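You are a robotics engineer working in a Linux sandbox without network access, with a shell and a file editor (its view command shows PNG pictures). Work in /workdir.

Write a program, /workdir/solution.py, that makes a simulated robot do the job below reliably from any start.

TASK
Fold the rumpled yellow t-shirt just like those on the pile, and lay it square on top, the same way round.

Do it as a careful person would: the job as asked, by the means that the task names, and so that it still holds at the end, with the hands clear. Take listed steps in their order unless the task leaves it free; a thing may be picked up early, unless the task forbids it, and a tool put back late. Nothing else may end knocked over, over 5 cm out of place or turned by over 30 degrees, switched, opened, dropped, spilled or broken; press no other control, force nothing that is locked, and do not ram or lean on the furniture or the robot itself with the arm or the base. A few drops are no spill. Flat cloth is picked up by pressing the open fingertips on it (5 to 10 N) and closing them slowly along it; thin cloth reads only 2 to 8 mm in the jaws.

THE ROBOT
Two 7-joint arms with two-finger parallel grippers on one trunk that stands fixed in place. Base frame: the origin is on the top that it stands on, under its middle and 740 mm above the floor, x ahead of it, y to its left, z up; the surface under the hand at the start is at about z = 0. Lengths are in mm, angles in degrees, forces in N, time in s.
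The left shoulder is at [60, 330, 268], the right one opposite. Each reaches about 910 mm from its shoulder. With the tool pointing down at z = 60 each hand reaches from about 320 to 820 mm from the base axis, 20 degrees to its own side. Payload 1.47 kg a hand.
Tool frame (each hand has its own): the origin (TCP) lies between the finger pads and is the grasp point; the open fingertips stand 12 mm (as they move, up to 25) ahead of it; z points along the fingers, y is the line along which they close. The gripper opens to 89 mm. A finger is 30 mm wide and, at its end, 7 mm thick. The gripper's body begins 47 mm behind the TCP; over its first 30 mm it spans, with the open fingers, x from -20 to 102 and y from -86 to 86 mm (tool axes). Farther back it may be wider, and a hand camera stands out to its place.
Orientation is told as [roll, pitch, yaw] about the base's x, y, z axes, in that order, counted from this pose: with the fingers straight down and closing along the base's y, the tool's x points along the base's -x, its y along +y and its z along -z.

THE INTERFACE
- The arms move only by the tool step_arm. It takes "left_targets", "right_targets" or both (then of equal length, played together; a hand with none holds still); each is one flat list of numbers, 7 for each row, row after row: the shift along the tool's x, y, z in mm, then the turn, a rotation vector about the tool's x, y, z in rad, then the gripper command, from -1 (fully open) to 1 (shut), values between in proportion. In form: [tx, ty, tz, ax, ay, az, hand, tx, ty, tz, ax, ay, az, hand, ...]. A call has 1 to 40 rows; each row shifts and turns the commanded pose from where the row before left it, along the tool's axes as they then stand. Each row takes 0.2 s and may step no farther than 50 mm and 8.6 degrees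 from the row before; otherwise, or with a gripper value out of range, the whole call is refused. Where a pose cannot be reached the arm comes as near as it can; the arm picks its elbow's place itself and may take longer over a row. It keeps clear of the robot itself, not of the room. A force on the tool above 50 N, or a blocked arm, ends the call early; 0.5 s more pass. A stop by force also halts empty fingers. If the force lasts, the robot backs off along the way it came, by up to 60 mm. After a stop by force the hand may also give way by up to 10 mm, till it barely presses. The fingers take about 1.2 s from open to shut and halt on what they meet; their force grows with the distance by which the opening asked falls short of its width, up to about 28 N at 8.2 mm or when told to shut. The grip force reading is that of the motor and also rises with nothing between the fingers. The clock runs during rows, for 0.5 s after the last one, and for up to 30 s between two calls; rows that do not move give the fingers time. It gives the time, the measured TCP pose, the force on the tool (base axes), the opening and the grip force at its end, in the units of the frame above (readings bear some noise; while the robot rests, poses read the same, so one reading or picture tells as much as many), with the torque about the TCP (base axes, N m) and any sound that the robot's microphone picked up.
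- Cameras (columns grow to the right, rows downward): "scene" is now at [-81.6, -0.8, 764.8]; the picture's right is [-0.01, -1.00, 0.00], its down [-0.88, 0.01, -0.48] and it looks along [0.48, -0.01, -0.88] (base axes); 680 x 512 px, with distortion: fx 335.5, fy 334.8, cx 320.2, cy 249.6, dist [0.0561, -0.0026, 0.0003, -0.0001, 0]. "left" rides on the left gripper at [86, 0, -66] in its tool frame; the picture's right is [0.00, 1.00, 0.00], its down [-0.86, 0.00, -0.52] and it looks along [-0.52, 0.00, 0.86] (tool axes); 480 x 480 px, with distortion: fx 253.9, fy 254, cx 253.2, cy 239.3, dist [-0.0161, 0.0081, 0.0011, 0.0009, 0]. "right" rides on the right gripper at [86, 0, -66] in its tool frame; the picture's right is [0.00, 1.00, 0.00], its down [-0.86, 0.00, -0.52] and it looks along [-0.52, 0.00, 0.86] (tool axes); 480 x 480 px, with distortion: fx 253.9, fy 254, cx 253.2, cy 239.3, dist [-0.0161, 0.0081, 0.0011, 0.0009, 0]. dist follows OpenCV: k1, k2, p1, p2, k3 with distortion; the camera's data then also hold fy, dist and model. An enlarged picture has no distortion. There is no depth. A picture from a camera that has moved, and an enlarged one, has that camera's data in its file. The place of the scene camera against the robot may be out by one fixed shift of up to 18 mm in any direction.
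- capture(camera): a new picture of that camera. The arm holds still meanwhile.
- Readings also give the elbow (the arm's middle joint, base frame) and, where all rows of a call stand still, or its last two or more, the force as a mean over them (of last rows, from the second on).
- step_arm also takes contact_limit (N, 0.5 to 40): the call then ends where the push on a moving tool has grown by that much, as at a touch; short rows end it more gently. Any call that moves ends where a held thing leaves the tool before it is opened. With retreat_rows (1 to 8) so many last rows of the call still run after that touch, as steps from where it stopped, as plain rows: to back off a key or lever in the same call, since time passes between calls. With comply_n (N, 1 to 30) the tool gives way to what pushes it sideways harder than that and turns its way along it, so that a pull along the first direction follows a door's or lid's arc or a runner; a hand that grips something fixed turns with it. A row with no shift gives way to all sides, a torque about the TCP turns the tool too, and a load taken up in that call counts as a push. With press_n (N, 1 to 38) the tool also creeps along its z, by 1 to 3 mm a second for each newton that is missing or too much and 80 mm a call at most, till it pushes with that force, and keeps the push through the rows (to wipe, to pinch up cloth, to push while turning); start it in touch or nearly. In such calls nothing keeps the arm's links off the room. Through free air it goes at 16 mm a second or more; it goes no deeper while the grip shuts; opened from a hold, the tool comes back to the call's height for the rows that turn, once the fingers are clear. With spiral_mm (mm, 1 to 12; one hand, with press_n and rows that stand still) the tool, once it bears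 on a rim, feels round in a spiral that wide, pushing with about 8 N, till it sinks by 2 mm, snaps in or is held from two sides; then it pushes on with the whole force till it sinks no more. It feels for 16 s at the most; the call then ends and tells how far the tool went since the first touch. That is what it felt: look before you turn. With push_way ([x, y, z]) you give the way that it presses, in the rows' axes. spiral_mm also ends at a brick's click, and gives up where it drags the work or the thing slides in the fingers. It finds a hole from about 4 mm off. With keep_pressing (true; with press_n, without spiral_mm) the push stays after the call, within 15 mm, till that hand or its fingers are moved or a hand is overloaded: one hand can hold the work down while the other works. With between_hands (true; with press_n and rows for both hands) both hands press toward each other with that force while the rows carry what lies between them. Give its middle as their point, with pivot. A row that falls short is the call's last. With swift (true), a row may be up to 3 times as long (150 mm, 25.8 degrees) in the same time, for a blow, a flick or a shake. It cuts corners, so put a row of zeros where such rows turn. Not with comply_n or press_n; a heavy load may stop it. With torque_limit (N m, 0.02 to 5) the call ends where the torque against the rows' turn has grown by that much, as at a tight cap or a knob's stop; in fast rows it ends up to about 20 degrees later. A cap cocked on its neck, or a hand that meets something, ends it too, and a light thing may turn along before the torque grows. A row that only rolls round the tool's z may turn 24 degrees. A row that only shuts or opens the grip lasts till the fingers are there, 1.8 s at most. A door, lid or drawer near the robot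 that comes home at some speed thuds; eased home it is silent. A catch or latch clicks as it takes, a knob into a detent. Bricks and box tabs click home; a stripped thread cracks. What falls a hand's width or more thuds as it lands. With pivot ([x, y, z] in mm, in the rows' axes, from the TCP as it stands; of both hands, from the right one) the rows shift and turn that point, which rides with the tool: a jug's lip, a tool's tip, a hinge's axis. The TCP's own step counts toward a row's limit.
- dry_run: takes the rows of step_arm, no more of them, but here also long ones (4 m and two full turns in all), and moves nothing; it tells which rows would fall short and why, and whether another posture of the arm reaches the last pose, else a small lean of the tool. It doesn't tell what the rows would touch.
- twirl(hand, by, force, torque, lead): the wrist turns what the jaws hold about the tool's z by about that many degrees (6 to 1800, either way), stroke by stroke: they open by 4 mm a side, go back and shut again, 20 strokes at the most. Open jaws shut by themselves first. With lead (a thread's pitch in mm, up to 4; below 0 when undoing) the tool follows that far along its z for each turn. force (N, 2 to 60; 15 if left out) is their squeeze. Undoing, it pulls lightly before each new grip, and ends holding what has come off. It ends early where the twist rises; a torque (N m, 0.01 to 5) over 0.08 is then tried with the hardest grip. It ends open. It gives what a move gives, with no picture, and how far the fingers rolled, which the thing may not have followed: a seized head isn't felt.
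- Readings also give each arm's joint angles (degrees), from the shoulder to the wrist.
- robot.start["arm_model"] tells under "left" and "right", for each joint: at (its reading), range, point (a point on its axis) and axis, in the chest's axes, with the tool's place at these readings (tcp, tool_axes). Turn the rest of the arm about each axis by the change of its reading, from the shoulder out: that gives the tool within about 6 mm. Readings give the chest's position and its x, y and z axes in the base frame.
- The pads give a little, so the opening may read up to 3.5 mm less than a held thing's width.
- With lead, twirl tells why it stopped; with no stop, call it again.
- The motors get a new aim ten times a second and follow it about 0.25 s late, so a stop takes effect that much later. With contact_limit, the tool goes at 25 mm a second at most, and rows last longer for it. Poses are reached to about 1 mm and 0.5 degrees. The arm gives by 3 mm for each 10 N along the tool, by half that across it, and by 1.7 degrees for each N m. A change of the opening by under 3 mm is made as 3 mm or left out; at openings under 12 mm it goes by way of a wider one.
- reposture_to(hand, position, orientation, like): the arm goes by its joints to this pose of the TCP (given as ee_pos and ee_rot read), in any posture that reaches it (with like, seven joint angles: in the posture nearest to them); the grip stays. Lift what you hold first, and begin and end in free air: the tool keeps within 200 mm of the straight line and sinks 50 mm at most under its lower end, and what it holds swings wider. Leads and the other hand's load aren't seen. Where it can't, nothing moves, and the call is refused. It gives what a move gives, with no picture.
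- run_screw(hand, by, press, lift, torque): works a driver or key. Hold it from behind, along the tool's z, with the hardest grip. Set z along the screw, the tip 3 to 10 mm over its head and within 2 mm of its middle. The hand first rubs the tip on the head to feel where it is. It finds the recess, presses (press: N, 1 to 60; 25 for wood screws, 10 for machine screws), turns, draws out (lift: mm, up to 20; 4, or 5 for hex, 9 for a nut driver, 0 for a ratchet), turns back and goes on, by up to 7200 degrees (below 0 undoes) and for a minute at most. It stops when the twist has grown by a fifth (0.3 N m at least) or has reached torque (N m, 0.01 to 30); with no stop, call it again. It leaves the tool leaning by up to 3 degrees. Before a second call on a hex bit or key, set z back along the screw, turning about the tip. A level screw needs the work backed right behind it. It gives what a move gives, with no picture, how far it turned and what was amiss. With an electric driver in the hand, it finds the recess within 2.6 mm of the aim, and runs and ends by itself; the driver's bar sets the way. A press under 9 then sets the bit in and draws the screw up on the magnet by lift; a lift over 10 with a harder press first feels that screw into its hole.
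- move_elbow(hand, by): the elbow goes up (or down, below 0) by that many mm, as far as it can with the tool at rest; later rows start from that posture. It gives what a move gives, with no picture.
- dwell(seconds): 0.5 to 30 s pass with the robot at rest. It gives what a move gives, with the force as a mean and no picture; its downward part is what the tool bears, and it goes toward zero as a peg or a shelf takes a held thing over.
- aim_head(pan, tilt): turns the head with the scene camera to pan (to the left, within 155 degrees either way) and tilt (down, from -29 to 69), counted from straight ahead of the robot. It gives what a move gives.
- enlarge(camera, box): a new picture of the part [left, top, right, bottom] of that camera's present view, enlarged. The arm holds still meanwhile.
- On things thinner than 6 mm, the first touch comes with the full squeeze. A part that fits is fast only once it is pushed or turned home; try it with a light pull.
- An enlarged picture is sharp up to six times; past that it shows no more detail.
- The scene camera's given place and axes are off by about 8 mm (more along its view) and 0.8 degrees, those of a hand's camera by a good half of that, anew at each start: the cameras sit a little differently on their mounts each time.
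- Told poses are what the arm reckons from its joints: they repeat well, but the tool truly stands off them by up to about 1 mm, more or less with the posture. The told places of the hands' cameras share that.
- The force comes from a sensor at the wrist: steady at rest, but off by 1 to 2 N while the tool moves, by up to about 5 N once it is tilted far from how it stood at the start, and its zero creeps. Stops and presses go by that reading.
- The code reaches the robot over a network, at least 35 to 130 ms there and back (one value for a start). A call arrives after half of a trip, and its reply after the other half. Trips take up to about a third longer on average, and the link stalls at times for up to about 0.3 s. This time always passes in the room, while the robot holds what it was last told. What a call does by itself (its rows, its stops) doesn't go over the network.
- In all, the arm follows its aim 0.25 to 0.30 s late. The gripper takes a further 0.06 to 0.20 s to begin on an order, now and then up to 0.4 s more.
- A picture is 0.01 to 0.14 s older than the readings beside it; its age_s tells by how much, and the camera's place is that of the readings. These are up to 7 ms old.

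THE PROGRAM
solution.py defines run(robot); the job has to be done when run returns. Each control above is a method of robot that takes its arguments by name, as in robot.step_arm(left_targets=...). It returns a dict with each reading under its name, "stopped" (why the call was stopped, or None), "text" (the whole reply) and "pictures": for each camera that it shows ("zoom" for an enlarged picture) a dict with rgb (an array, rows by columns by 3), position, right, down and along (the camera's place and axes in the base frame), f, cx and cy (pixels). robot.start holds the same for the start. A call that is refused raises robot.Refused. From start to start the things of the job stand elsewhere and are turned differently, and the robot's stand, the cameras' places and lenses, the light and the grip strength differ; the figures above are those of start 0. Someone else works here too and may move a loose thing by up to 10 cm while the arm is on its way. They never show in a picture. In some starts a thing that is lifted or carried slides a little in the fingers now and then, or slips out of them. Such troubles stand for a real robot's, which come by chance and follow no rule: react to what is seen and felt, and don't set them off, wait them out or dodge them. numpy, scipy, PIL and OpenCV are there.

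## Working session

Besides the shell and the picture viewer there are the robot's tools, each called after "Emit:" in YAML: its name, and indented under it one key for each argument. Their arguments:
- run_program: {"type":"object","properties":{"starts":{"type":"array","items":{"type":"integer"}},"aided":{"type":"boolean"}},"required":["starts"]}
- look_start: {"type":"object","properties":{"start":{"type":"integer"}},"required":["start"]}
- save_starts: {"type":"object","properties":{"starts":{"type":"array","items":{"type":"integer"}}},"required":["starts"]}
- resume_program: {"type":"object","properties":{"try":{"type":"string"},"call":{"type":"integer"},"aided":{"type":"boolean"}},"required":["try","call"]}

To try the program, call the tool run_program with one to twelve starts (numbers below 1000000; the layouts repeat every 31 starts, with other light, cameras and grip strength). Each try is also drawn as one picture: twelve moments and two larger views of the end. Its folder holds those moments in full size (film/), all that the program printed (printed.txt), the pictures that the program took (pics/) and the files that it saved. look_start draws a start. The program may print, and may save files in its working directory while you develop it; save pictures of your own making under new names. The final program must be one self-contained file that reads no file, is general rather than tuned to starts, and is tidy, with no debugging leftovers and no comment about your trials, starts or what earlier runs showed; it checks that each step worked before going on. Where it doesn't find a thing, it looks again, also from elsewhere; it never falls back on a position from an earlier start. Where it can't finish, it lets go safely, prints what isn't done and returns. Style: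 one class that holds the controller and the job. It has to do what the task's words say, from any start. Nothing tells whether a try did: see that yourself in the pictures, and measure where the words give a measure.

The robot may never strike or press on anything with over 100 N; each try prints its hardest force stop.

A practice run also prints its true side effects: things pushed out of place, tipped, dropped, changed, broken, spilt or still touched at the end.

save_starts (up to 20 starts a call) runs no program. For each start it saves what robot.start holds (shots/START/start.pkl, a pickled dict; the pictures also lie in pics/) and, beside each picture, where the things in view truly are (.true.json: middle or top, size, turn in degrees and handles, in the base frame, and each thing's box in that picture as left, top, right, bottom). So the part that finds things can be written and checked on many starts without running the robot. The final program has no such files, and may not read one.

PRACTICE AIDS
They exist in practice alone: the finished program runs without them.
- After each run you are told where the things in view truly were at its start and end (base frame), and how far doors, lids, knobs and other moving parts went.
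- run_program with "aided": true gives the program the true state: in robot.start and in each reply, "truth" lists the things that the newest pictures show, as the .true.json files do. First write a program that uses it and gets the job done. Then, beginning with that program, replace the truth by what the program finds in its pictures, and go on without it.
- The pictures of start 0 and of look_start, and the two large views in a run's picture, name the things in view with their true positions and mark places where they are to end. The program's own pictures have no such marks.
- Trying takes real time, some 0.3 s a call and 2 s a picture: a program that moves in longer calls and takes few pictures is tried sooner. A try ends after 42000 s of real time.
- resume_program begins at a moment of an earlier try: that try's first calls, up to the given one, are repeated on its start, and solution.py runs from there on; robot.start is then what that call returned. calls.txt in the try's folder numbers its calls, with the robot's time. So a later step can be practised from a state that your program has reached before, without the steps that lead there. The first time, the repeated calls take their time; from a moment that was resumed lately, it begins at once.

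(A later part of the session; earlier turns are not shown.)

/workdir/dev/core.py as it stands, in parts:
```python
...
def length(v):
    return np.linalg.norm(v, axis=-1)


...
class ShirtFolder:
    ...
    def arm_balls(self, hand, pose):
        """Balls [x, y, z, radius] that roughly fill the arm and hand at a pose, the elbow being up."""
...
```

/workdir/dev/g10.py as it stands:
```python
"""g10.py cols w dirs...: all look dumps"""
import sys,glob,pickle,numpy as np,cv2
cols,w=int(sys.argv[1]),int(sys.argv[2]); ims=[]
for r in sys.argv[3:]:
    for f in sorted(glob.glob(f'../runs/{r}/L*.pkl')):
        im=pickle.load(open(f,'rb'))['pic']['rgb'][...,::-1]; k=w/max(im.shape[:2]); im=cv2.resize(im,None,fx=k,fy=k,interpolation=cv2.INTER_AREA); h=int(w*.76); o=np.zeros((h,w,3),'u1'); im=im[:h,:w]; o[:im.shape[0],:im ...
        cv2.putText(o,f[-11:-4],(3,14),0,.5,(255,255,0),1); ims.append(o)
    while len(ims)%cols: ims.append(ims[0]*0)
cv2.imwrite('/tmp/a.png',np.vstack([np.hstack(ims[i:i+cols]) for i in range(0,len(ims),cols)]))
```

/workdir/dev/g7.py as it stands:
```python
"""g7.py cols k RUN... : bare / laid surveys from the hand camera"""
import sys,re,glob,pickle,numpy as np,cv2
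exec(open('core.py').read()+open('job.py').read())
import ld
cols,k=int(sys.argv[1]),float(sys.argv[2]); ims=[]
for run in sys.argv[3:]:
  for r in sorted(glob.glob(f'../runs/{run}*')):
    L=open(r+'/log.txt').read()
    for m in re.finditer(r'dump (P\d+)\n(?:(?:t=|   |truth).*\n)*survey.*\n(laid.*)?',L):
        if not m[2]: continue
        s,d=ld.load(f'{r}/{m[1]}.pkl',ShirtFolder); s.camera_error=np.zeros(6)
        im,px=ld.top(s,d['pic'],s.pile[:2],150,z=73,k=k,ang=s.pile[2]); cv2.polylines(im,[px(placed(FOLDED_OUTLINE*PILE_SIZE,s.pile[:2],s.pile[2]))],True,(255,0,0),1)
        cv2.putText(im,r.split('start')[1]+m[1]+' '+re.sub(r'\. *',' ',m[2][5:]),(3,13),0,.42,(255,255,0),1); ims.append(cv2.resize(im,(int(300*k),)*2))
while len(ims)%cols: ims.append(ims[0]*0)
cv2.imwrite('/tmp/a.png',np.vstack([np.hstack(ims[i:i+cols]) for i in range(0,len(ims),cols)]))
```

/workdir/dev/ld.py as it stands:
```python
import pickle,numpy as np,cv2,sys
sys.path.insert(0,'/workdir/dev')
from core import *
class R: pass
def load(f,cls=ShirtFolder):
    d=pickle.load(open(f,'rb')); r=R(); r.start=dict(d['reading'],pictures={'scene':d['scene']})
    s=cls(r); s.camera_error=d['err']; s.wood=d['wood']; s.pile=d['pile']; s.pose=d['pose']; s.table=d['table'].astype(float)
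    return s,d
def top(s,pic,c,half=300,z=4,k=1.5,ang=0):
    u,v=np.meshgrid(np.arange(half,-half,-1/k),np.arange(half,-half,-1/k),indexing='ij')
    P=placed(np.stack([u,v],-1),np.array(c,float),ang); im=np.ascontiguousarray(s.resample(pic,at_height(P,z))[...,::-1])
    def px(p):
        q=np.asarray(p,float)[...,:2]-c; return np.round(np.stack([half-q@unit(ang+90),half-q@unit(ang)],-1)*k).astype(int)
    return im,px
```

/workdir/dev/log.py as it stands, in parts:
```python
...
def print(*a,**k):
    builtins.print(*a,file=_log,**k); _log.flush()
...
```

```bash
cd /workdir/dev; cat log.py exp.py; grep -n -B12 -A8 'STOP' ../runs/024_start368/log.txt | cut -c1-260 | head -90
```

```text
import time,builtins,pickle
_log=open('log.txt','w')
def print(*a,**k):
    builtins.print(*a,file=_log,**k); _log.flush()
class Timeout(Exception): pass
class Logged(ShirtFolder):
    shots=0
    limit=265
    def note(s,*w):
        if w[0]=='move':
            L=s.reading
            print(f"t={L['clock']} {w[2] or ''} rows={len(next(iter(w[1].values())))} {'STOP '+L['stopped'][:90] if L['stopped'] else ''}")
            bad=False
            for h,p in w[1].items():
                m=length(s.measured(h)[0]-p[-1][:3]); bad|=m>9 and 'contact_limit' not in w[2]
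                print('    ',h[0],np.round(p[-1]).astype(int).tolist(),'at',L[h+'_ee_pos'],'miss',round(m,1),'F',L[h+'_wrist_force'],'w',L[h+'_gripper_width'],L[h+'_finger_force'],'q',np.round(L[h+'_joint angles']).astype(int).tolist())
            T=[x for x in L['text'].split('\n') if x and not x.startswith(('left_','right_','clock','chest','head'))]
            if bad or any('short' in x or 'sound' in x or 'heard' in x for x in T): print('   TEXT',' | '.join(T)[:700])
            if L['clock']>s.limit: raise Timeout()
        elif w[0]=='hem?' and w[3].max()>1.6: pass
        elif w[0]=='zoom': print('zoom')
        elif w[0]=='carried':
            p=(s.pose['left']+s.pose['right'])[:2]/2; s.zoom(at_height(p+170*unit(np.arange(0,360,45)),np.array([40,330]*4)))
        elif w[0] in('look','pile picture'):
            s.shots+=1; name=f"{'L' if w[0]=='look' else 'P'}{s.shots:02d}"; print('dump',name); s.dump(name,pic=w[1]); s.stereo=getattr(s,'want',0); s.want=0
        else: print(*w)
    def compare(s,a,b):
        try: super().compare(a,b); print('CHECK OK')
        except Lost as e: print('CHECK FAILED',e); raise
    def overlook(s):
        s.want=s.over_pile; return super().overlook()
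    def move(s,paths,*a,**k):
        if getattr(s,'stereo',None) and len(paths)==1:
            (h,_),=paths.items(); s.stereo=None
            for i,d in enumerate((90,-90)):
                p=s.pose[h].copy() if i==0 else p
                super().move({h:s.goal(h,p[:2]+d*unit(p[3]+90),p[2]-50,start=p)},110); r=s.robot.capture(camera=h)
                s.dump(f'S{s.shots:02d}_{i}',pic=r['pictures'][h])
            print('truth',[t for t in r.get('truth',[]) if t['name']=='daisy t-shirt'])
        return super().move(paths,*a,**k)
    def dump(s,name,**k):
        pickle.dump(dict(k,err=s.camera_error,wood=s.wood,pile=s.pile,pose=dict(s.pose),reading={a:b for a,b in s.reading.items() if a!='pictures'},scene={a:(b if a!='rgb' else b[:,:,:1]*0) for a,b in s.scene.items()},table=s.table.astype('f2')),open(name+'.pkl','wb'))


class Exp(Logged):
    limit=560
    def set_posture(s,hand):
        z=s.pose[hand][2] if hand in s.pose else None
        super().set_posture(hand); print('reposture',hand,z,s.reading['stopped'],s.reading['clock'])
    def overlook(s):
        p=ShirtFolder.overlook(s)
        if s.over_pile: print('truth',[t for t in s.robot.capture(camera='scene').get('truth',[]) if t['name']=='daisy t-shirt'])
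        return p


def run(robot):
    import traceback
    try: Exp(robot).run()
    except Timeout: print('TIMEOUT')
    except Exception: print(traceback.format_exc())
46-t=31.9  rows=14 
47-     l [496, 402, 250, -90, 1, 0, 0] at [496.0, 401.7, 249.1] miss 0.9 F [-0.1, 0.0, -0.7] w 4.4 27.7 q [8, -7, -17, 121, -2, 65, -98]
48-zoom
49-dump L03
50-take {'right': [490.0, 142.0, 30.0, 76.0, -0.0, -0.0, 50.0]} 40
51-t=35.5 {'swift': True} rows=10 
52-     r [490, 142, 30, 76, 0, 0, 50] at [490.4, 141.6, 29.7] miss 1.3 F [0.0, 0.2, -0.1] w 50.0 0.4 q [33, 48, 20, 82, -18, 53, -18]
53-t=39.2 {'press_n': 7} rows=9 
54-     r [490, 142, 30, 76, 0, 0, 0] at [490.8, 144.2, 28.6] miss 2.8 F [-2.0, -1.1, 8.2] w 4.8 28.4 q [34, 49, 19, 82, -18, 53, -18]
55-t=41.8 {'swift': True} rows=9 
56-     l [469, 437, 520, -88, 0, 0, 0] at [468.9, 436.7, 519.4] miss 0.6 F [-0.2, 0.0, -0.4] w 4.4 27.3 q [4, 2, -20, 64, 1, 113, -103]
57-     r [413, 118, 520, 68, 0, 0, 0] at [412.6, 118.4, 514.4] miss 5.6 F [0.2, -0.3, -0.5] w 4.8 28.4 q [35, 16, 25, 54, -9, 93, -12]
58:t=45.3 {'contact_limit': 3} rows=25 STOP stopped in row 15 (right hand): the force on the tool changed by as much as was asked; the
59-     l [490, 558, 520, -88, 0, 0, 0] at [480.5, 498.5, 518.3] miss 60.3 F [-0.4, -2.2, -0.5] w 4.4 28.5 q [-3, 11, -24, 54, 5, 116, -113]
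60-     r [391, -3, 520, 68, 0, 0, 0] at [401.8, 54.9, 517.0] miss 59.3 F [0.2, 2.1, -0.6] w 4.8 28.3 q [32, 15, 24, 52, -7, 106, -16]
61-zoom
62-hanging 451 272.0 8.993799209594727
63-place [244. 300. -10.] 959 [ 69. 120.  42. 150. 102. 144.  63. 176. 157.]
64-t=50.5 {'swift': True} rows=22 
65-     l [282, 518, 36, -88, 0, 0, 0] at [281.8, 518.1, 36.0] miss 0.8 F [-0.1, -1.8, 0.1] w 4.4 28.2 q [-12, -10, -32, 165, -13, 24, -120]
66-     r [206, 82, 36, 68, 0, 0, 0] at [205.5, 80.3, 36.2] miss 1.9 F [0.9, 1.4, -0.3] w 4.8 27.8 q [41, 16, 28, 136, -14, 31, 13]
67-zoom
68-dump L04
69-t=52.1  rows=1 
70-     l [282, 518, 36, -88, 0, 0, 45] at [282.6, 518.5, 36.4] miss 1.1 F [0.0, -0.2, -0.2] w 45.2 0.0 q [-12, -10, -32, 165, -13, 24, -120]
71-take {'left': [411.0, 289.0, 30.0, 3.0, 0.0, 0.0, 50.0]} 52
72-t=54.9 {'swift': True} rows=11 
73-     l [411, 289, 30, 3, 0, 0, 50] at [411.1, 289.7, 30.9] miss 1.1 F [0.0, 0.0, 0.1] w 48.3 0.5 q [-9, 3, 15, 153, -2, 24, 11]
74-t=63.2 {'press_n': 7} rows=9 
75-     l [411, 289, 30, 3, 0, 0, 0] at [411.5, 288.8, 29.2] miss 1.2 F [-0.1, 0.0, 6.8] w 6.5 14.4 q [-9, 3, 15, 153, -2, 24, 12]
76-t=65.7 {'swift': True} rows=9 
77-     l [465, 414, 520, 41, 0, 0, 0] at [465.2, 416.0, 515.9] miss 4.4 F [-0.8, -0.2, -0.2] w 5.1 28.2 q [-18, 0, 6, 68, 0, 113, 29]
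78-     r [417, 140, 520, 119, 0, 0, 0] at [416.8, 139.0, 520.3] miss 1.1 F [0.4, 0.3, -0.1] w 4.8 28.3 q [33, 20, 32, 50, -14, 92, -60]
79:t=67.9 {'contact_limit': 3} rows=30 STOP stopped in row 8 (left hand): the force on the tool changed by as much as was asked; the c
80-     l [490, 558, 520, 41, 0, 0, 0] at [471.3, 444.3, 517.1] miss 115.3 F [-0.7, -2.8, -0.6] w 5.1 27.7 q [-20, 3, 4, 64, 0, 114, 26]
81-     r [391, -3, 520, 119, 0, 0, 0] at [411.4, 110.7, 519.4] miss 115.8 F [0.6, 2.4, -0.1] w 4.8 28.2 q [30, 18, 32, 52, -12, 96, -62]
82-zoom
83-hanging 339 378.0 3.3937997817993164
84-place [208. 180.   0.] 11480 [  6.   9. 203.  43.  -3. 117.  -8.  12.  58.   3.]
85-t=75.5 {'swift': True} rows=29 
86-     l [222, 345, 36, 51, 0, 0, 0] at [221.3, 344.7, 34.8] miss 1.3 F [0.8, -3.4, 1.0] w 4.8 27.3 q [26, -33, -43, 176, -31, 49, 66]
87-     r [222, 15, 36, 129, 0, 0, 0] at [220.4, 10.4, 38.4] miss 5.3 F [0.2, 3.6, 0.5] w 4.4 28.1 q [26, 6, 38, 148, -8, 28, -58]
88-t=77.3  rows=1 
89-     l [222, 345, 36, 51, 0, 0, 45] at [221.0, 344.5, 34.3] miss 1.8 F [-0.2, 0.1, 0.4] w 44.9 0.1 q [26, -33, -42, 177, -31, 48, 66]
90-     r [220, 10, 38, 129, 0, 0, 45] at [220.6, 9.6, 38.6] miss 0.8 F [0.3, 0.1, 0.0] w 44.5 0.0 q [26, 6, 38, 148, -9, 28, -58]
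91-t=80.4 {'swift': True} rows=10 
92-     l [370, 340, 330, 0, 0, 0, 50] at [369.6, 340.0, 329.1] miss 1.0 F [-0.1, 0.1, 0.1] w 50.7 0.1 q [50, -44, -35, 129, -24, 89, 24]
93-     r [370, -340, 330, 0, 0, 0, 50] at [371.0, -339.4, 331.5] miss 1.9 F [0.2, 0.1, -0.3] w 50.3 0.1 q [-19, -34, 13, 130, 7, 84, -9]
94-reposture left 330.0 None 82.2
95-pile [ 373.9 -115.5  348. ] 0.85 daisy [ 334. -105.]
96-zoom
97-dump L05
98-flat [204. 173.  14.] 0.24 118.0 4.0 0.0 None True
99-take {'left': [426.0, 328.0, 34.0, 90.0, -0.0, -20.0, 50.0], 'right': [424.0, 315.0, 30.0, 90.0, 0.0, -0.0, 50.0]} 363
100:t=85.5 {'swift': True} rows=12 STOP stopped in row 10 (left hand): the force on the tool passed its limit at 66 N (the reading
101-     l [426, 328, 34, 90, 0, -20, 50] at [427.1, 356.6, 118.1] miss 88.3 F [0.0, -0.3, 0.4] w 50.7 0.1 q [-29, -6, 13, 144, 34, 51, 52]
102-     r [424, 315, 30, 90, 0, 0, 50] at [449.7, 268.4, 97.7] miss 85.8 F [0.6, -1.1, -5.0] w 50.3 0.1 q [34, 58, 39, 64, -34, 61, -13]
103-   TEXT left joints allow a turn about the tool's z of: [230.0, -120.0] | right joints allow a turn about the tool's z of: [210.0, -170.0] | stops so far: 1, the hardest at 66 N | stopped in row 10 (left hand): the force on the tool passed its limit at 66 
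104-t=88.6 {'swift': True} rows=8 
105-     l [370, 340, 330, 0, 0, 0, 50] at [370.5, 335.5, 331.5] miss 4.8 F [0.0, 0.2, -0.1] w 50.7 0.0 q [-13, -33, 9, 130, 4, 83, -6]
106-     r [370, -340, 330, 0, 0, 0, 50] at [368.2, -334.2, 343.5] miss 14.8 F [0.2, -0.3, -0.5] w 50.3 0.1 q [-20, -35, 14, 128, 7, 85, -9]
107-   TEXT left joints allow a turn about the tool's z of: [260.0, -260.0] | right joints allow a turn about the tool's z of: [260.0, -260.0] | stops so far: 1, the hardest at 66 N
108:t=91.2 {'swift': True} rows=12 STOP stopped in row 11 (left hand): the force on the tool passed its limit at 65 N (the reading
109-     l [426, 328, 34, 90, 0, -20, 50] at [427.2, 357.2, 116.0] miss 86.5 F [-0.1, -0.4, -0.6] w 50.7 0.0 q [-27, -5, 11, 144, 33, 51, 52]
110-     r [424, 315, 30, 90, 0, 0, 50] at [450.8, 271.9, 99.0] miss 85.3 F [-0.4, -1.7, -4.5] w 50.3 0.1 q [33, 58, 41, 64, -36, 60, -13]
111-   TEXT left joints allow a turn about the tool's z of: [230.0, -120.0] | right joints allow a turn about the tool's z of: [210.0, -170.0] | stops so far: 2, the hardest at 66 N | stopped in row 11 (left hand): the force on the tool passed its limit at 65 
112-Starting over: stopped in row 11 (left hand): the force on the tool passed its limit at 65 N (the readings are from after the stop) (hand on the other arm); the commanded pose is now the measured one.
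113-t=92.5  rows=1 
114-     l [427, 357, 116, 92, 2, -25, 45] at [429.7, 361.1, 118.6] miss 5.3 F [2.4, 6.8, -2.4] w 44.9 0.1 q [-27, -5, 11, 143, 32, 51, 54]
115-     r [451, 272, 99, 85, 0, 6, 45] at [454.7, 273.0, 106.5] miss 8.5 F [-2.3, -6.9, 1.5] w 45.6 0.1 q [37, 62, 40, 54, -35, 68, -15]
116-t=96.1 {'swift': True} rows=8 
--
131-t=109.5  rows=14 
132-     l [496, 402, 250, 90, 0, 0, 0] at [497.3, 401.8, 250.6] miss 1.4 F [-0.1, 0.0, -0.6] w 4.4 27.8 q [-36, -7, 26, 120, 4, 66, 78]
133-zoom
134-dump L07
135-take {'right': [448.0, 56.0, 30.0, 70.0, -0.0, -0.0, 50.0]} 36
136-t=112.1 {'swift': True} rows=9 
137-     r [448, 56, 30, 70, 0, 0, 50] at [446.1, 55.5, 30.8] miss 1.7 F [-0.2, 0.4, -0.4] w 48.3 0.0 q [11, 37, 37, 109, -31, 44, -5]
138-t=116.4 {'press_n': 7} rows=9 
139-     r [448, 56, 30, 70, 0, 0, 0] at [447.6, 58.1, 25.7] miss 5.2 F [-1.6, -0.9, 8.4] w 4.8 27.5 q [12, 38, 36, 109, -32, 43, -5]
140-t=118.8 {'swift': True} rows=9 
141-     l [476, 474, 520, 91, 0, 0, 0] at [475.5, 473.8, 520.9] miss 0.9 F [0.0, 0.0, -0.7] w 4.4 27.7 q [-36, 7, 20, 59, -2, 115, 74]
142-     r [406, 81, 520, 69, 0, 0, 0] at [409.5, 82.9, 514.5] miss 6.6 F [0.8, 0.3, -1.3] w 4.8 27.7 q [20, 20, 47, 51, -18, 102, -11]
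143:t=122.0 {'contact_limit': 3} rows=18 STOP stopped in row 13 (right hand): the force on the tool changed by as much as was asked; the
144-     l [490, 558, 520, 91, 0, 0, 0] at [485.3, 525.4, 521.5] miss 33.0 F [-0.5, -2.7, -0.1] w 4.4 28.1 q [-38, 12, 18, 53, -4, 114, 69]
145-     r [391, -3, 520, 69, 0, 0, 0] at [397.6, 29.9, 519.1] miss 33.9 F [0.4, 2.6, -0.4] w 4.8 28.1 q [16, 16, 46, 52, -14, 111, -15]
146-zoom
147-hanging 503 238.0 3.3937997817993164
148-place [244. 312. -10.] 1098 [ 66. 118.  36. 178.  97. 125.  72. 183. 177.]
```

```bash
cd /workdir/dev; python3 t1.py 024; python3 g7.py 4 1.25 024; cat ../runs/024_start368/printed.txt | head -20 | cut -c1-400
```

```text
024_343 L 2 est-true [-6. -1.] -0.5 hand-true [-4.  2.] strip [173. 169.] [-4.  4.  1.  4.] [ 2. 10.  5.] [ 0. -6.]
      true over far -30 near -5 L 3 R -4 | [[84, -90], [78, 98], [-102, 87], [-109, -81]] ctr [-14.   0.] neck [95. -7.] top 96.0
024_347 L 6 est-true [-8. -1.] -0.7 hand-true [-2. -1.] strip [183. 177.] [-0.  5.  3. 17.] [3. 9. 8.] [ 2. -5.]
      true over far -14 near -4 L -13 R 17 | [[100, 71], [-108, 81], [-111, -79], [75, -111]] ctr [-15.  -2.] neck [102. -10.] top 99.0
024_350 L 9 est-true [-4. -5.] -1.2 hand-true [-6. -1.] strip [169. 168.] [ 1.  4. -2. 12.] [2. 8. 8.] [ -4. -15.]
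      true over far -30 near -11 L -10 R 8 | [[85, -102], [85, 77], [-104, 85], [-104, -90]] ctr [-13.  -1.] neck [102. -20.] top 107.0
024_352 L11 est-true [2. 1.]  1.1 hand-true [-7. -4.] strip [183. 162.] [6. 0. 8. 6.] [ 5. 10. 11.] [10. -8.]
      true over far -4 near -11 L 12 R -17 | [[110, -76], [84, 106], [-103, 84], [-103, -77]] ctr [-7.  2.] neck [106.   2.] top 98.0
024_356 L15 est-true [ 0. -1.]  0.7 hand-true [-10.   6.] strip [190. 165.] [ 3. -2.  7. 12.] [ 4. 11.  8.] [  9. -10.]
      true over far -22 near -11 L 5 R 4 | [[92, -98], [89, 99], [-103, 83], [-98, -87]] ctr [-4.  0.] neck [103.  -5.] top 97.0
024_357 L16 est-true [-2. -6.] -0.1 hand-true [-8.  7.] strip [168. 169.] [ 3.  1.  5. 13.] [ 4. 11.  7.] [  1. -10.]
      true over far -27 near -9 L 10 R 5 | [[81, 105], [-102, 81], [-105, -86], [87, -99]] ctr [-8.  0.] neck [102.  -8.] top 97.0
024_358 L17 est-true [-4. -5.] -0.3 hand-true [-2.  3.] strip [178. 161.] [ 8.  0. -8.  9.] [5. 6. 6.] [ 13. -10.]
      true over far -11 near -8 L -12 R 9 | [[102, 83], [-101, 80], [-107, -86], [103, -104]] ctr [-4. -3.] neck [109. -16.] top 96.0
024_361 L20 est-true [-7. -0.]  0.5 hand-true [-11.   4.] strip [173. 162.] [-2.  5. 23.  0.] [ 4. 17.  6.] [3. 0.]
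      true over far -21 near -6 L 22 R -14 | [[80, 117], [-109, 77], [-108, -80], [94, -76]] ctr [-10.   7.] neck [100.   7.] top 99.0
024_361 L20 est-true [-7. -0.]  0.4 hand-true [-11.   4.] strip [167. 162.] [ 1.  4.  2. -8.] [6. 6. 2.] [ 6. -3.]
      true over far -9 near -6 L 3 R -13 | [[90, 97], [-106, 81], [-108, -82], [105, -74]] ctr [-12.   5.] neck [100.   2.] top 97.0
024_362 L21 est-true [-7. -1.] -0.2 hand-true [-4.  7.] strip [188. 179.] [7. 6. 6. 6.] [3. 6. 2.] [ 8. -7.]
      true over far -10 near -8 L 4 R 2 | [[90, 99], [-106, 85], [-101, -96], [104, -87]] ctr [-11.  -1.] neck [106.   3.] top 98.0
024_366 L25 est-true [-8. -2.]  0.1 hand-true [-3.  0.] strip [166. 176.] [-7.  4. -7. 16.] [3. 2. 8.] [ 1. -5.]
      true over far -20 near -1 L -8 R 19 | [[77, -113], [94, 79], [-102, 86], [-113, -77]] ctr [-10.  -5.] neck [93. -0.] top 99.0
024_368 L27 est-true [-7.  0.] -1.0 hand-true [-12.   7.] strip [164. 163.] [-4.  5. -8.  5.] [5. 6. 7.] [ 6. -8.]
      true over far -18 near -0 L -13 R 1 | [[97, 78], [-100, 82], [-114, -72], [94, -95]] ctr [-9. -2.] neck [96. -5.] top 99.0
024_371 L30 est-true [-6. -4.] -0.3 hand-true [-7.  1.] strip [180. 174.] [-2.  2. -1. 15.] [2. 8. 7.] [-1. -6.]
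      true over far -24 near -3 L -17 R 6 | [[82, -100], [90, 78], [-111, 77], [-110, -79]] ctr [-9. -1.] neck [97. -2.] top 101.0
```

View /tmp/a.png

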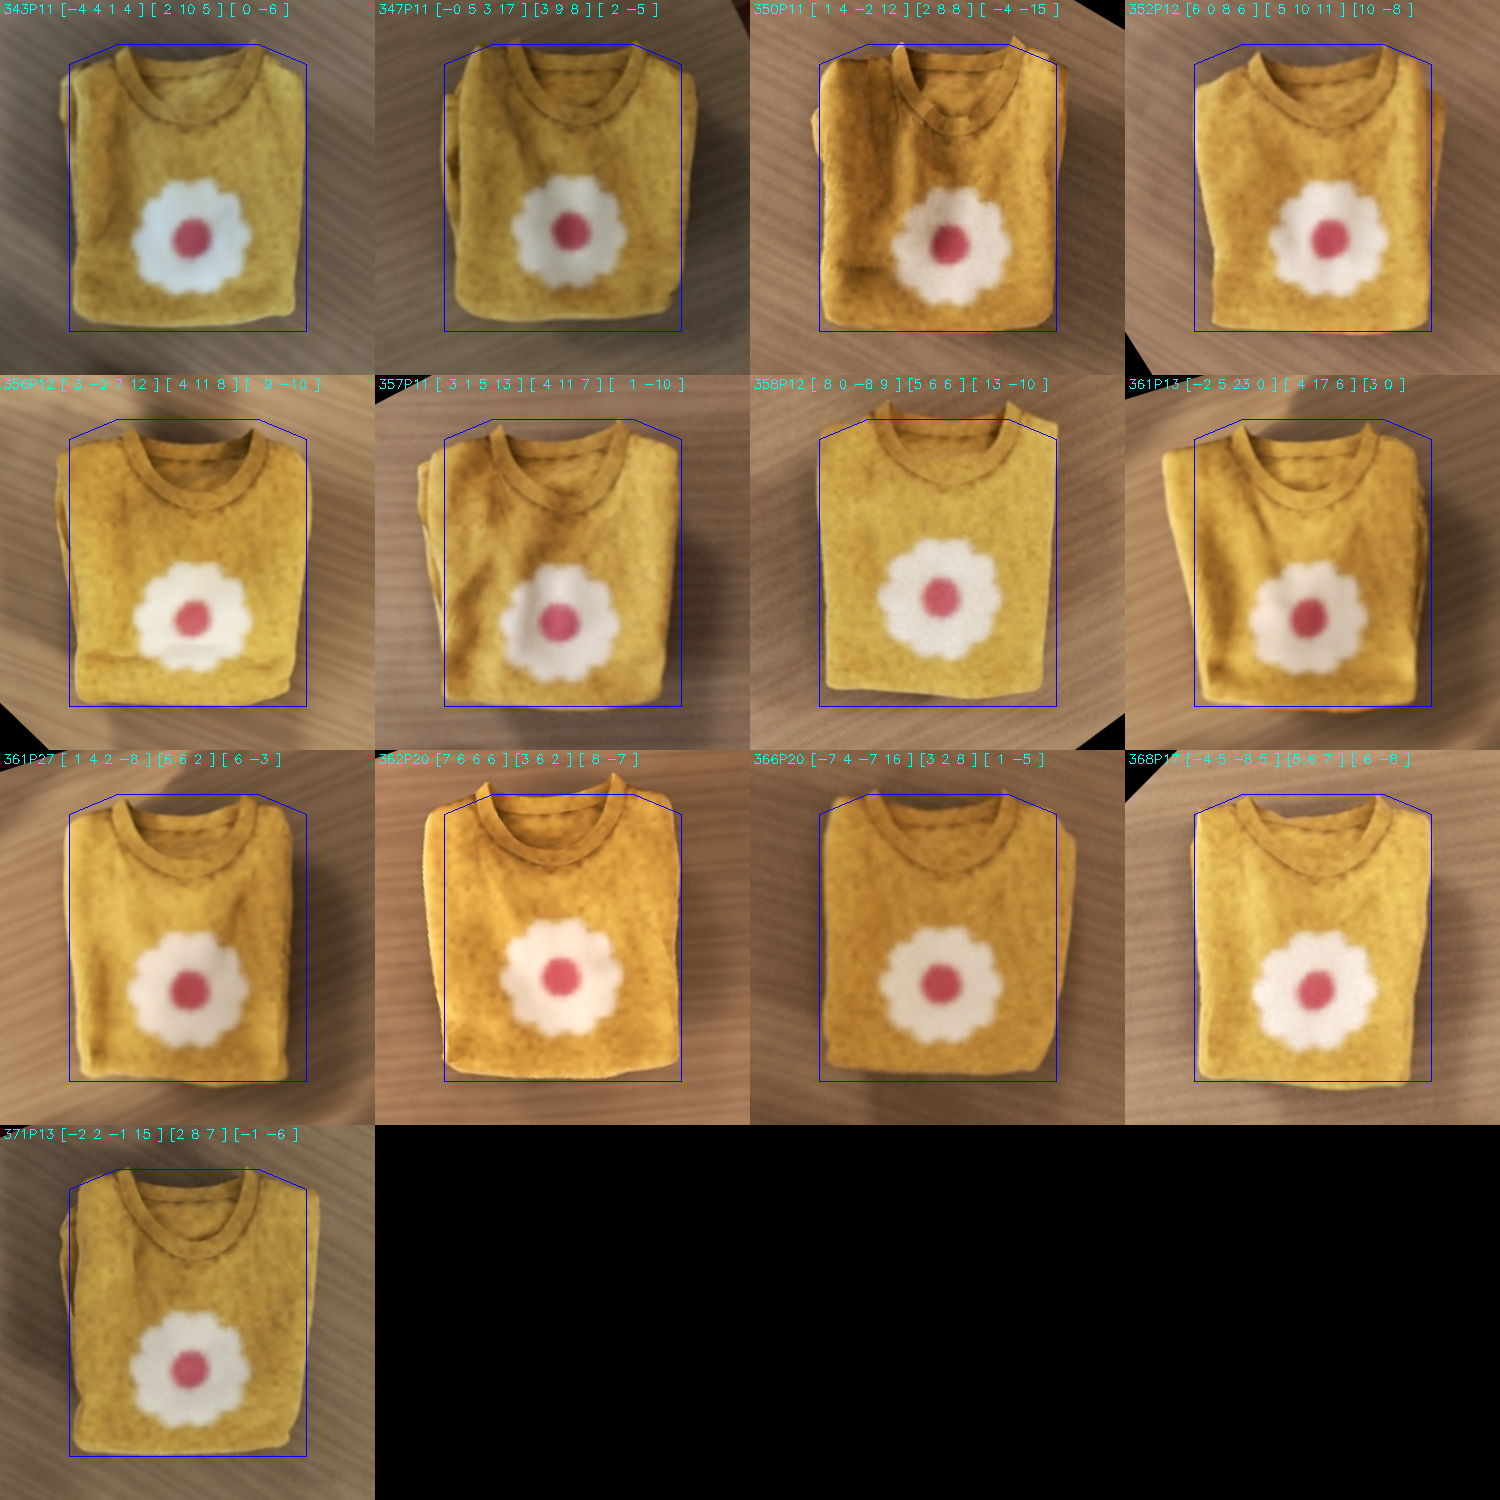

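```bash
cd /workdir/dev; python3 g10.py 5 320 024_start368; grep -h '^take' ../runs/02[0-4]_*/log.txt | awk '{print $NF}' | sort -n | awk '{a[NR]=$1} END{print NR; for(p=50;p<=100;p+=5) printf "%d:%s ",p,a[int(NR*p/100)]; print ""; for(i=NR-25;i<=NR;i++) printf "%s ",a[i]}'
```

```text
263
50:41 55:42 60:44 65:45 70:46 75:49 80:51 85:52 90:60 95:84 100:363 
65 65 75 76 77 79 82 82 82 82 82 84 85 85 88 89 92 94 98 105 109 197 250 293 302 363 
```

View /tmp/a.png

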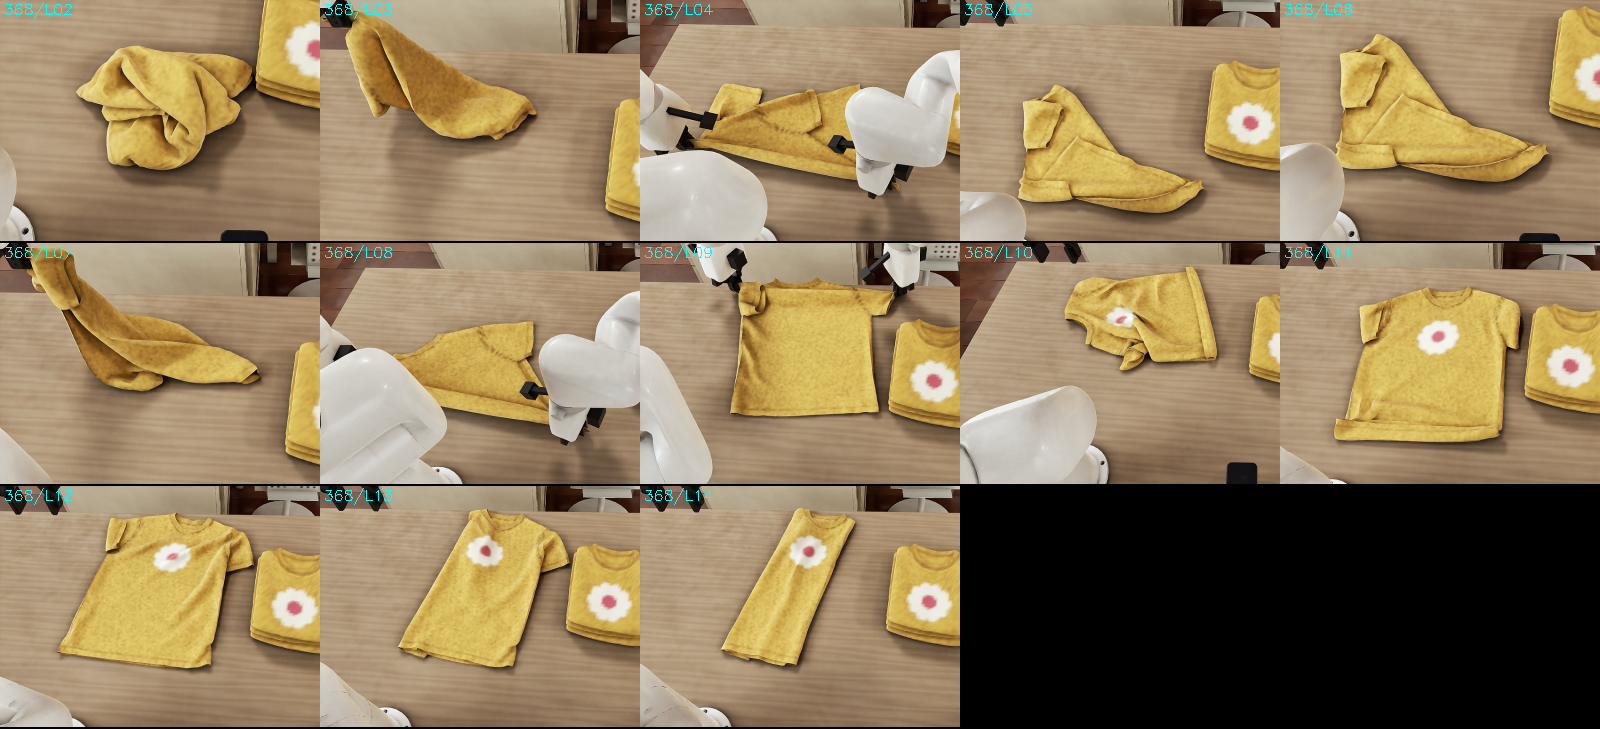

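```bash
cd /workdir/dev; grep -H -A4 '^take' ../runs/02[0-4]_*/log.txt | awk '/:take/{p=($NF>90)} p' | cut -c9-250 | head -60
```

```text
020_start283/log.txt:take {'right': [205.0, -202.0, 120.0, 41.0, -15.0, -13.0, 50.0]} 94
020_start283/log.txt-t=238.8 {'swift': True} rows=7 
020_start283/log.txt-     r [205, -202, 120, 41, -15, -13, 50] at [203.2, -202.5, 120.7] miss 1.4 F [0.1, 0.4, 0.1] w 50.5 0.0 q [22, -32, 20, 162, 10, 70, -9]
020_start283/log.txt-t=249.9 {'press_n': 7} rows=9 
020_start283/log.txt-     r [205, -202, 120, 41, -15, -13, 0] at [197.0, -208.2, 96.8] miss 25.3 F [-0.6, -1.1, 9.3] w 2.3 14.9 q [22, -31, 21, 166, 11, 64, -10]

022_start314/log.txt:take {'right': [614.0, 288.0, 26.0, 42.0, 0.0, 0.0, 50.0]} 302
022_start314/log.txt-t=144.2 {'swift': True} rows=11 
022_start314/log.txt-     r [614, 288, 26, 42, 0, 0, 50] at [614.2, 287.9, 29.6] miss 3.7 F [-1.0, -2.4, 5.2] w 48.7 1.2 q [52, 72, -7, 52, 12, 19, 0]
022_start314/log.txt-t=153.2 {'press_n': 7} rows=9 
022_start314/log.txt-     r [614, 288, 26, 42, 0, 0, 0] at [614.9, 292.1, 30.7] miss 6.6 F [-2.0, -0.1, 7.6] w 3.6 27.9 q [52, 73, -7, 50, 12, 20, 0]

022_start314/log.txt:take {'right': [203.0, -203.0, 120.0, 42.0, -15.0, -13.0, 50.0]} 98
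022_start314/log.txt-t=315.1 {'swift': True} rows=7 
022_start314/log.txt-     r [203, -203, 120, 42, -15, -13, 50] at [204.0, -202.8, 119.9] miss 0.9 F [0.3, 0.0, 0.4] w 49.9 0.1 q [21, -32, 21, 162, 10, 69, -10]
022_start314/log.txt-t=325.3 {'press_n': 7} rows=9 
022_start314/log.txt-     r [203, -203, 120, 42, -15, -13, 0] at [197.4, -208.1, 96.8] miss 24.8 F [0.9, -1.8, 7.5] w 2.9 9.6 q [22, -31, 22, 165, 11, 64, -10]

022_start322/log.txt:take {'right': [197.0, -315.0, 114.0, 6.0, 0.0, 0.0, 50.0]} 293
022_start322/log.txt-t=245.4 {'swift': True} rows=7 
022_start322/log.txt-     r [197, -315, 114, 6, 0, 0, 50] at [196.0, -315.5, 113.6] miss 1.2 F [0.1, 0.3, 0.0] w 49.6 0.0 q [18, -38, -13, 168, -6, 76, 6]
022_start322/log.txt-t=251.6 {'press_n': 7} rows=9 
022_start322/log.txt-     r [197, -315, 114, 6, 0, 0, 0] at [187.1, -315.9, 96.4] miss 20.1 F [-0.3, 0.8, 7.6] w 4.0 28.3 q [17, -38, -13, 171, -7, 72, 6]

022_start332/log.txt:take {'right': [243.0, -378.0, 120.0, -15.0, -19.0, 5.0, 50.0]} 109
022_start332/log.txt-t=270.5 {'swift': True} rows=6 
022_start332/log.txt-     r [243, -378, 120, -15, -19, 5, 50] at [242.9, -378.6, 119.7] miss 0.8 F [0.5, 0.2, 0.9] w 50.0 0.1 q [-3, -31, -12, 162, -6, 69, 5]
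022_start332/log.txt-t=279.1 {'press_n': 7} rows=9 
022_start332/log.txt-     r [243, -378, 120, -15, -19, 5, 0] at [235.8, -376.4, 97.2] miss 24.1 F [0.6, -1.5, 6.5] w 6.1 11.7 q [-4, -30, -12, 166, -6, 64, 5]

022_start339/log.txt:take {'left': [161.0, 180.0, 30.0, -25.0, -0.0, 0.0, 50.0], 'right': [233.0, -77.0, 30.0, 65.0, -0.0, -0.0, 50.0]} 197
022_start339/log.txt-t=206.3 {'swift': True} rows=8 
022_start339/log.txt-     l [161, 180, 30, -25, 0, 0, 50] at [160.2, 181.7, 31.3] miss 1.9 F [0.6, 0.0, 0.4] w 48.5 0.1 q [41, -31, 24, 181, 21, 37, 18]
022_start339/log.txt-     r [233, -77, 30, 65, 0, 0, 50] at [233.0, -76.7, 31.0] miss 0.6 F [0.4, 0.0, 0.0] w 50.8 0.1 q [30, -5, 27, 162, 6, 23, -14]
022_start339/log.txt-t=215.2 {'press_n': 7} rows=9 

024_start347/log.txt:take {'left': [82.0, 132.0, 30.0, -30.0, -0.0, 0.0, 50.0]} 250
024_start347/log.txt-t=22.8 {'swift': True} rows=9 
024_start347/log.txt-     l [82, 132, 30, -30, 0, 0, 50] at [82.8, 132.9, 29.3] miss 1.6 F [-0.2, 0.3, 0.2] w 50.1 0.0 q [129, -52, -71, 177, -69, 53, 95]
024_start347/log.txt-t=26.6 {'press_n': 7} rows=9 
024_start347/log.txt-     l [82, 132, 30, -30, 0, 0, 0] at [83.4, 132.6, 25.5] miss 5.1 F [-0.8, 1.5, 7.9] w 3.9 27.4 q [129, -50, -72, 178, -71, 51, 95]

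024_start368/log.txt:take {'left': [426.0, 328.0, 34.0, 90.0, -0.0, -20.0, 50.0], 'right': [424.0, 315.0, 30.0, 90.0, 0.0, -0.0, 50.0]} 363
024_start368/log.txt-t=85.5 {'swift': True} rows=12 STOP stopped in row 10 (left hand): the force on the tool passed its limit at 66 N (the reading
024_start368/log.txt-     l [426, 328, 34, 90, 0, -20, 50] at [427.1, 356.6, 118.1] miss 88.3 F [0.0, -0.3, 0.4] w 50.7 0.1 q [-29, -6, 13, 144, 34, 51, 52]
024_start368/log.txt-     r [424, 315, 30, 90, 0, 0, 50] at [449.7, 268.4, 97.7] miss 85.8 F [0.6, -1.1, -5.0] w 50.3 0.1 q [34, 58, 39, 64, -34, 61, -13]
024_start368/log.txt-   TEXT left joints allow a turn about the tool's z of: [230.0, -120.0] | right joints allow a turn about the tool's z of: [210.0, -170.0] | stops so far: 1, the hardest at 66 N | stopped in row 10 (left hand): the force 

024_start368/log.txt:take {'left': [294.0, 298.0, 30.0, -45.0, -0.0, 0.0, 50.0], 'right': [302.0, 22.0, 30.0, 54.0, -0.0, -0.0, 50.0]} 105
024_start368/log.txt-t=151.9 {'swift': True} rows=12 
024_start368/log.txt-     l [294, 298, 30, -45, 0, 0, 50] at [293.6, 298.6, 31.3] miss 1.2 F [-0.2, 0.0, -0.2] w 50.3 0.0 q [-16, -21, 32, 175, 27, 26, -55]
024_start368/log.txt-     r [302, 22, 30, 54, 0, 0, 50] at [302.5, 20.6, 27.4] miss 3.5 F [-0.1, -0.1, 0.0] w 50.7 0.1 q [29, 15, 26, 138, -15, 29, 13]
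024_start368/log.txt-t=160.3 {'press_n': 7} rows=9 

024_start368/log.txt:take {'left': [338.0, 87.0, 30.0, 57.0, -0.0, -0.0, 50.0], 'right': [610.0, 166.0, 30.0, 12.0, 0.0, -0.0, 50.0]} 92
024_start368/log.txt-t=180.0 {'swift': True} rows=11 
024_start368/log.txt-     l [338, 87, 30, 57, 0, 0, 50] at [339.0, 86.0, 31.0] miss 1.2 F [0.1, -0.1, 0.8] w 50.3 0.0 q [-62, -20, 108, 147, 39, 32, 70]
024_start368/log.txt-     r [610, 166, 30, 12, 0, 0, 50] at [611.5, 164.5, 29.8] miss 1.9 F [0.2, -0.2, -0.7] w 50.7 0.0 q [42, 64, 0, 53, 0, 54, 30]
024_start368/log.txt-t=189.4 {'press_n': 7} rows=9 
```

```bash
cd /workdir/dev; grep -H 'passed its limit\|blocked' ../runs/02[0-4]_*/log.txt | grep STOP | cut -c9-200; cat m2.py | head -70
```

```text
024_start368/log.txt:t=85.5 {'swift': True} rows=12 STOP stopped in row 10 (left hand): the force on the tool passed its limit at 66 N (the reading
024_start368/log.txt:t=91.2 {'swift': True} rows=12 STOP stopped in row 11 (left hand): the force on the tool passed its limit at 65 N (the reading
import mock,sys,os,runpy,shutil,numpy as np,traceback,time
st=int(sys.argv[1]); out=f'/tmp/mock/start{st}'; shutil.rmtree(out,ignore_errors=True); os.makedirs(out); os.chdir(out)
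G={}; exec(open('/workdir/solution.py').read(),G)
if len(sys.argv)>2:
    m=mock.Mock(st,out,flat=np.array([400,0,0.])); s=G.get('Exp',G['Logged'])(m); s.limit=2000; s.prepare(); fr=np.array([185,0,0.])
    m.X=np.c_[G['placed'](m.V,fr[:2],0),np.full(len(m.V),2.)]; m.T=m.T
    c,d=s.look(G['placed'](G['SHIRT'],np.array([185,0]),0)); sh,ok=s.match_shirt(c,fr); print(sh,ok,d.sum()*4)
    strip=s.fill(G['placed'](np.array([[0,88],[440,88],[440,-88],[0,-88]]),sh[:2],sh[2])); dz=G['length'](s.grid-G['placed']([278,0],sh[:2],sh[2]))<45
    def fake():
        look=s.look; s.look=lambda a:(strip,dz); s.tuck_side=lambda *a:(strip,dz)
        try: print(s.tuck_sides(c,sh))
        finally: s.look=look; del s.tuck_side
    def retake(dd):
        s.lay_out=lambda *a:(c,dd); s.place_to_fold=lambda *a:fr; print(s.lay_flat() is None); del s.lay_out,s.place_to_fold
    for f in (lambda:retake(dz),lambda:retake(dz&False),s.put_down,lambda:s.tuck_sides(c,sh),fake,lambda:s.stack(np.r_[G['placed']([203,0],sh[:2],sh[2]),sh[2]],178),s.put_down,s.take_off_pile,s.put_down,s.take_tip,s.put_down):
        t=time.process_time(); s.limit=9999
        try: f()
        except G['Lost'] as e: print('lost',e)
        print('step',round(time.process_time()-t,1))
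else:
    m=mock.Mock(st,out); G['run'](m)
print(m.clock,len(m.issues))
```

```bash
cd /workdir/dev; cat > a9.py <<'E'
import glob,re,ast,numpy as np,sys
G={}; exec(open('core.py').read()+open('job.py').read(),G)
S=G['ShirtFolder'].__new__(G['ShirtFolder']); length=G['length']
out=[]
for f in sorted(glob.glob('../runs/01[5-9]_*/log.txt')+glob.glob('../runs/02*/log.txt')):
    pose={}; pend=None
    L=open(f).read().split('\n')
    for i,l in enumerate(L+['t=0']):
        if l.startswith('t=') or l.startswith('take'):
            if pend and len(pose)==2:
                a,b=(S.arm_balls(h,np.array(pose[h[0]],float)) for h in('left','right'))
                g=length(a[:,None,:3]-b[None,:,:3])-a[:,None,3]-b[None,:,3]
                out.append((round(g.min()),round(g[:12,:12].min()),np.unravel_index(g.argmin(),g.shape),f[8:20],pend[:70],dict(pose)))
            pend=l if ('press_n' in l or 'passed its limit' in l) else None
        m=re.match(r'\s+([lr]) (\[[^\]]*\])',l)
        if m: pose[m[1]]=ast.literal_eval(m[2])
out.sort(key=lambda x:x[0]); print(len(out))
for o in out[:22]: print(o[0],o[1],[int(k) for k in o[2]],*o[3:])
E
python3 a9.py | cut -c1-230
```

```text
858
-43 -43 [10, 5] 024_start368 t=85.5 {'swift': True} rows=12 STOP stopped in row 10 (left hand): the {'l': [426, 328, 34, 90, 0, -20, 50], 'r': [424, 315, 30, 90, 0, 0, 50]}
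-43 -43 [10, 5] 024_start368 t=91.2 {'swift': True} rows=12 STOP stopped in row 11 (left hand): the {'l': [426, 328, 34, 90, 0, -20, 50], 'r': [424, 315, 30, 90, 0, 0, 50]}
1 1 [10, 8] 024_start358 t=209.5 {'press_n': 7} rows=9  {'l': [415, 51, 33, 88, 0, -12, 0], 'r': [410, -63, 35, 88, 1, 28, 0]}
4 4 [8, 10] 016_start127 t=211.7 {'press_n': 7} rows=9  {'l': [378, 60, 34, -93, -1, -18, 0], 'r': [372, -53, 34, -93, 1, 18, 0]}
4 4 [10, 8] 016_start151 t=258.6 {'press_n': 7} rows=9  {'l': [390, 224, 34, 85, -1, -18, 0], 'r': [381, 111, 34, 85, 2, 18, 0]}
5 5 [4, 8] 022_start333 t=254.1 {'press_n': 7} rows=9  {'l': [457, -56, 33, 109, 6, -19, 0], 'r': [497, -164, 33, 109, -4, 11, 0]}
5 5 [7, 8] 024_start361 t=277.4 {'press_n': 7} rows=9  {'l': [509, -177, 30, -42, 0, 0, 0], 'r': [532, -330, 250, 90, 0, 0, 0]}
7 7 [8, 8] 022_start314 t=264.0 {'press_n': 7} rows=9  {'l': [420, 247, 35, -112, -16, -40, 0], 'r': [367, 131, 30, 68, 7, 18, 0]}
8 8 [8, 10] 016_start126 t=214.7 {'press_n': 7} rows=9  {'l': [381, 139, 34, -89, 0, -18, 0], 'r': [385, 20, 33, -89, 0, 18, 0]}
8 8 [10, 8] 022_start318 t=186.7 {'press_n': 7} rows=9  {'l': [392, 44, 35, 92, 1, -12, 0], 'r': [394, -65, 35, 92, -1, 36, 0]}
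10 10 [4, 8] 022_start329 t=217.7 {'press_n': 7} rows=9  {'l': [397, 242, 34, 68, -10, -26, 0], 'r': [348, 128, 28, 68, 0, 2, 0]}
11 11 [8, 10] 019_start249 t=222.1 {'press_n': 7} rows=9  {'l': [267, -7, 35, -36, 23, -17, 0], 'r': [367, -80, 33, -36, -10, 7, 0]}
11 11 [8, 4] 022_start324 t=221.0 {'press_n': 7} rows=9  {'l': [342, 97, 33, -84, 1, -12, 0], 'r': [355, -23, 34, -84, -2, 20, 0]}
12 12 [8, 8] 020_start283 t=203.0 {'press_n': 7} rows=9  {'l': [423, 222, 35, -114, -18, -40, 0], 'r': [374, 114, 35, 66, 12, 26, 0]}
13 13 [8, 4] 020_start288 t=221.2 {'press_n': 7} rows=9  {'l': [406, 59, 33, -89, 0, -12, 0], 'r': [407, -53, 35, -89, 0, 28, 0]}
13 13 [2, 7] 020_start289 t=237.9 {'press_n': 7} rows=9  {'l': [304, 330, 250, 90, 1, -1, 0], 'r': [368, 247, 30, 100, 0, 0, 0]}
13 13 [4, 8] 022_start310 t=239.3 {'press_n': 7} rows=9  {'l': [444, 149, 35, 77, -6, -27, 0], 'r': [415, 25, 31, 77, 0, 2, 0]}
15 15 [10, 8] 022_start320 t=190.5 {'press_n': 7} rows=9  {'l': [484, -94, 31, 63, -1, -2, 0], 'r': [428, -206, 35, 63, 20, 39, 0]}
15 15 [8, 10] 022_start332 t=223.9 {'press_n': 7} rows=9  {'l': [388, 69, 33, -92, 0, -12, 0], 'r': [384, -56, 34, -92, 1, 20, 0]}
15 15 [8, 4] 024_start350 t=155.1 {'press_n': 7} rows=9  {'l': [419, 77, 33, -86, 1, -12, 0], 'r': [427, -36, 35, -86, -2, 28, 0]}
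16 16 [8, 4] 019_start251 t=201.3 {'press_n': 7} rows=9  {'l': [381, 62, 33, -93, -1, -12, 0], 'r': [376, -53, 35, -93, 1, 28, 0]}
16 16 [4, 8] 022_start339 t=298.7 {'press_n': 7} rows=9  {'l': [413, 215, 35, 90, 0, -28, 0], 'r': [413, 100, 33, 90, 0, 12, 0]}
```

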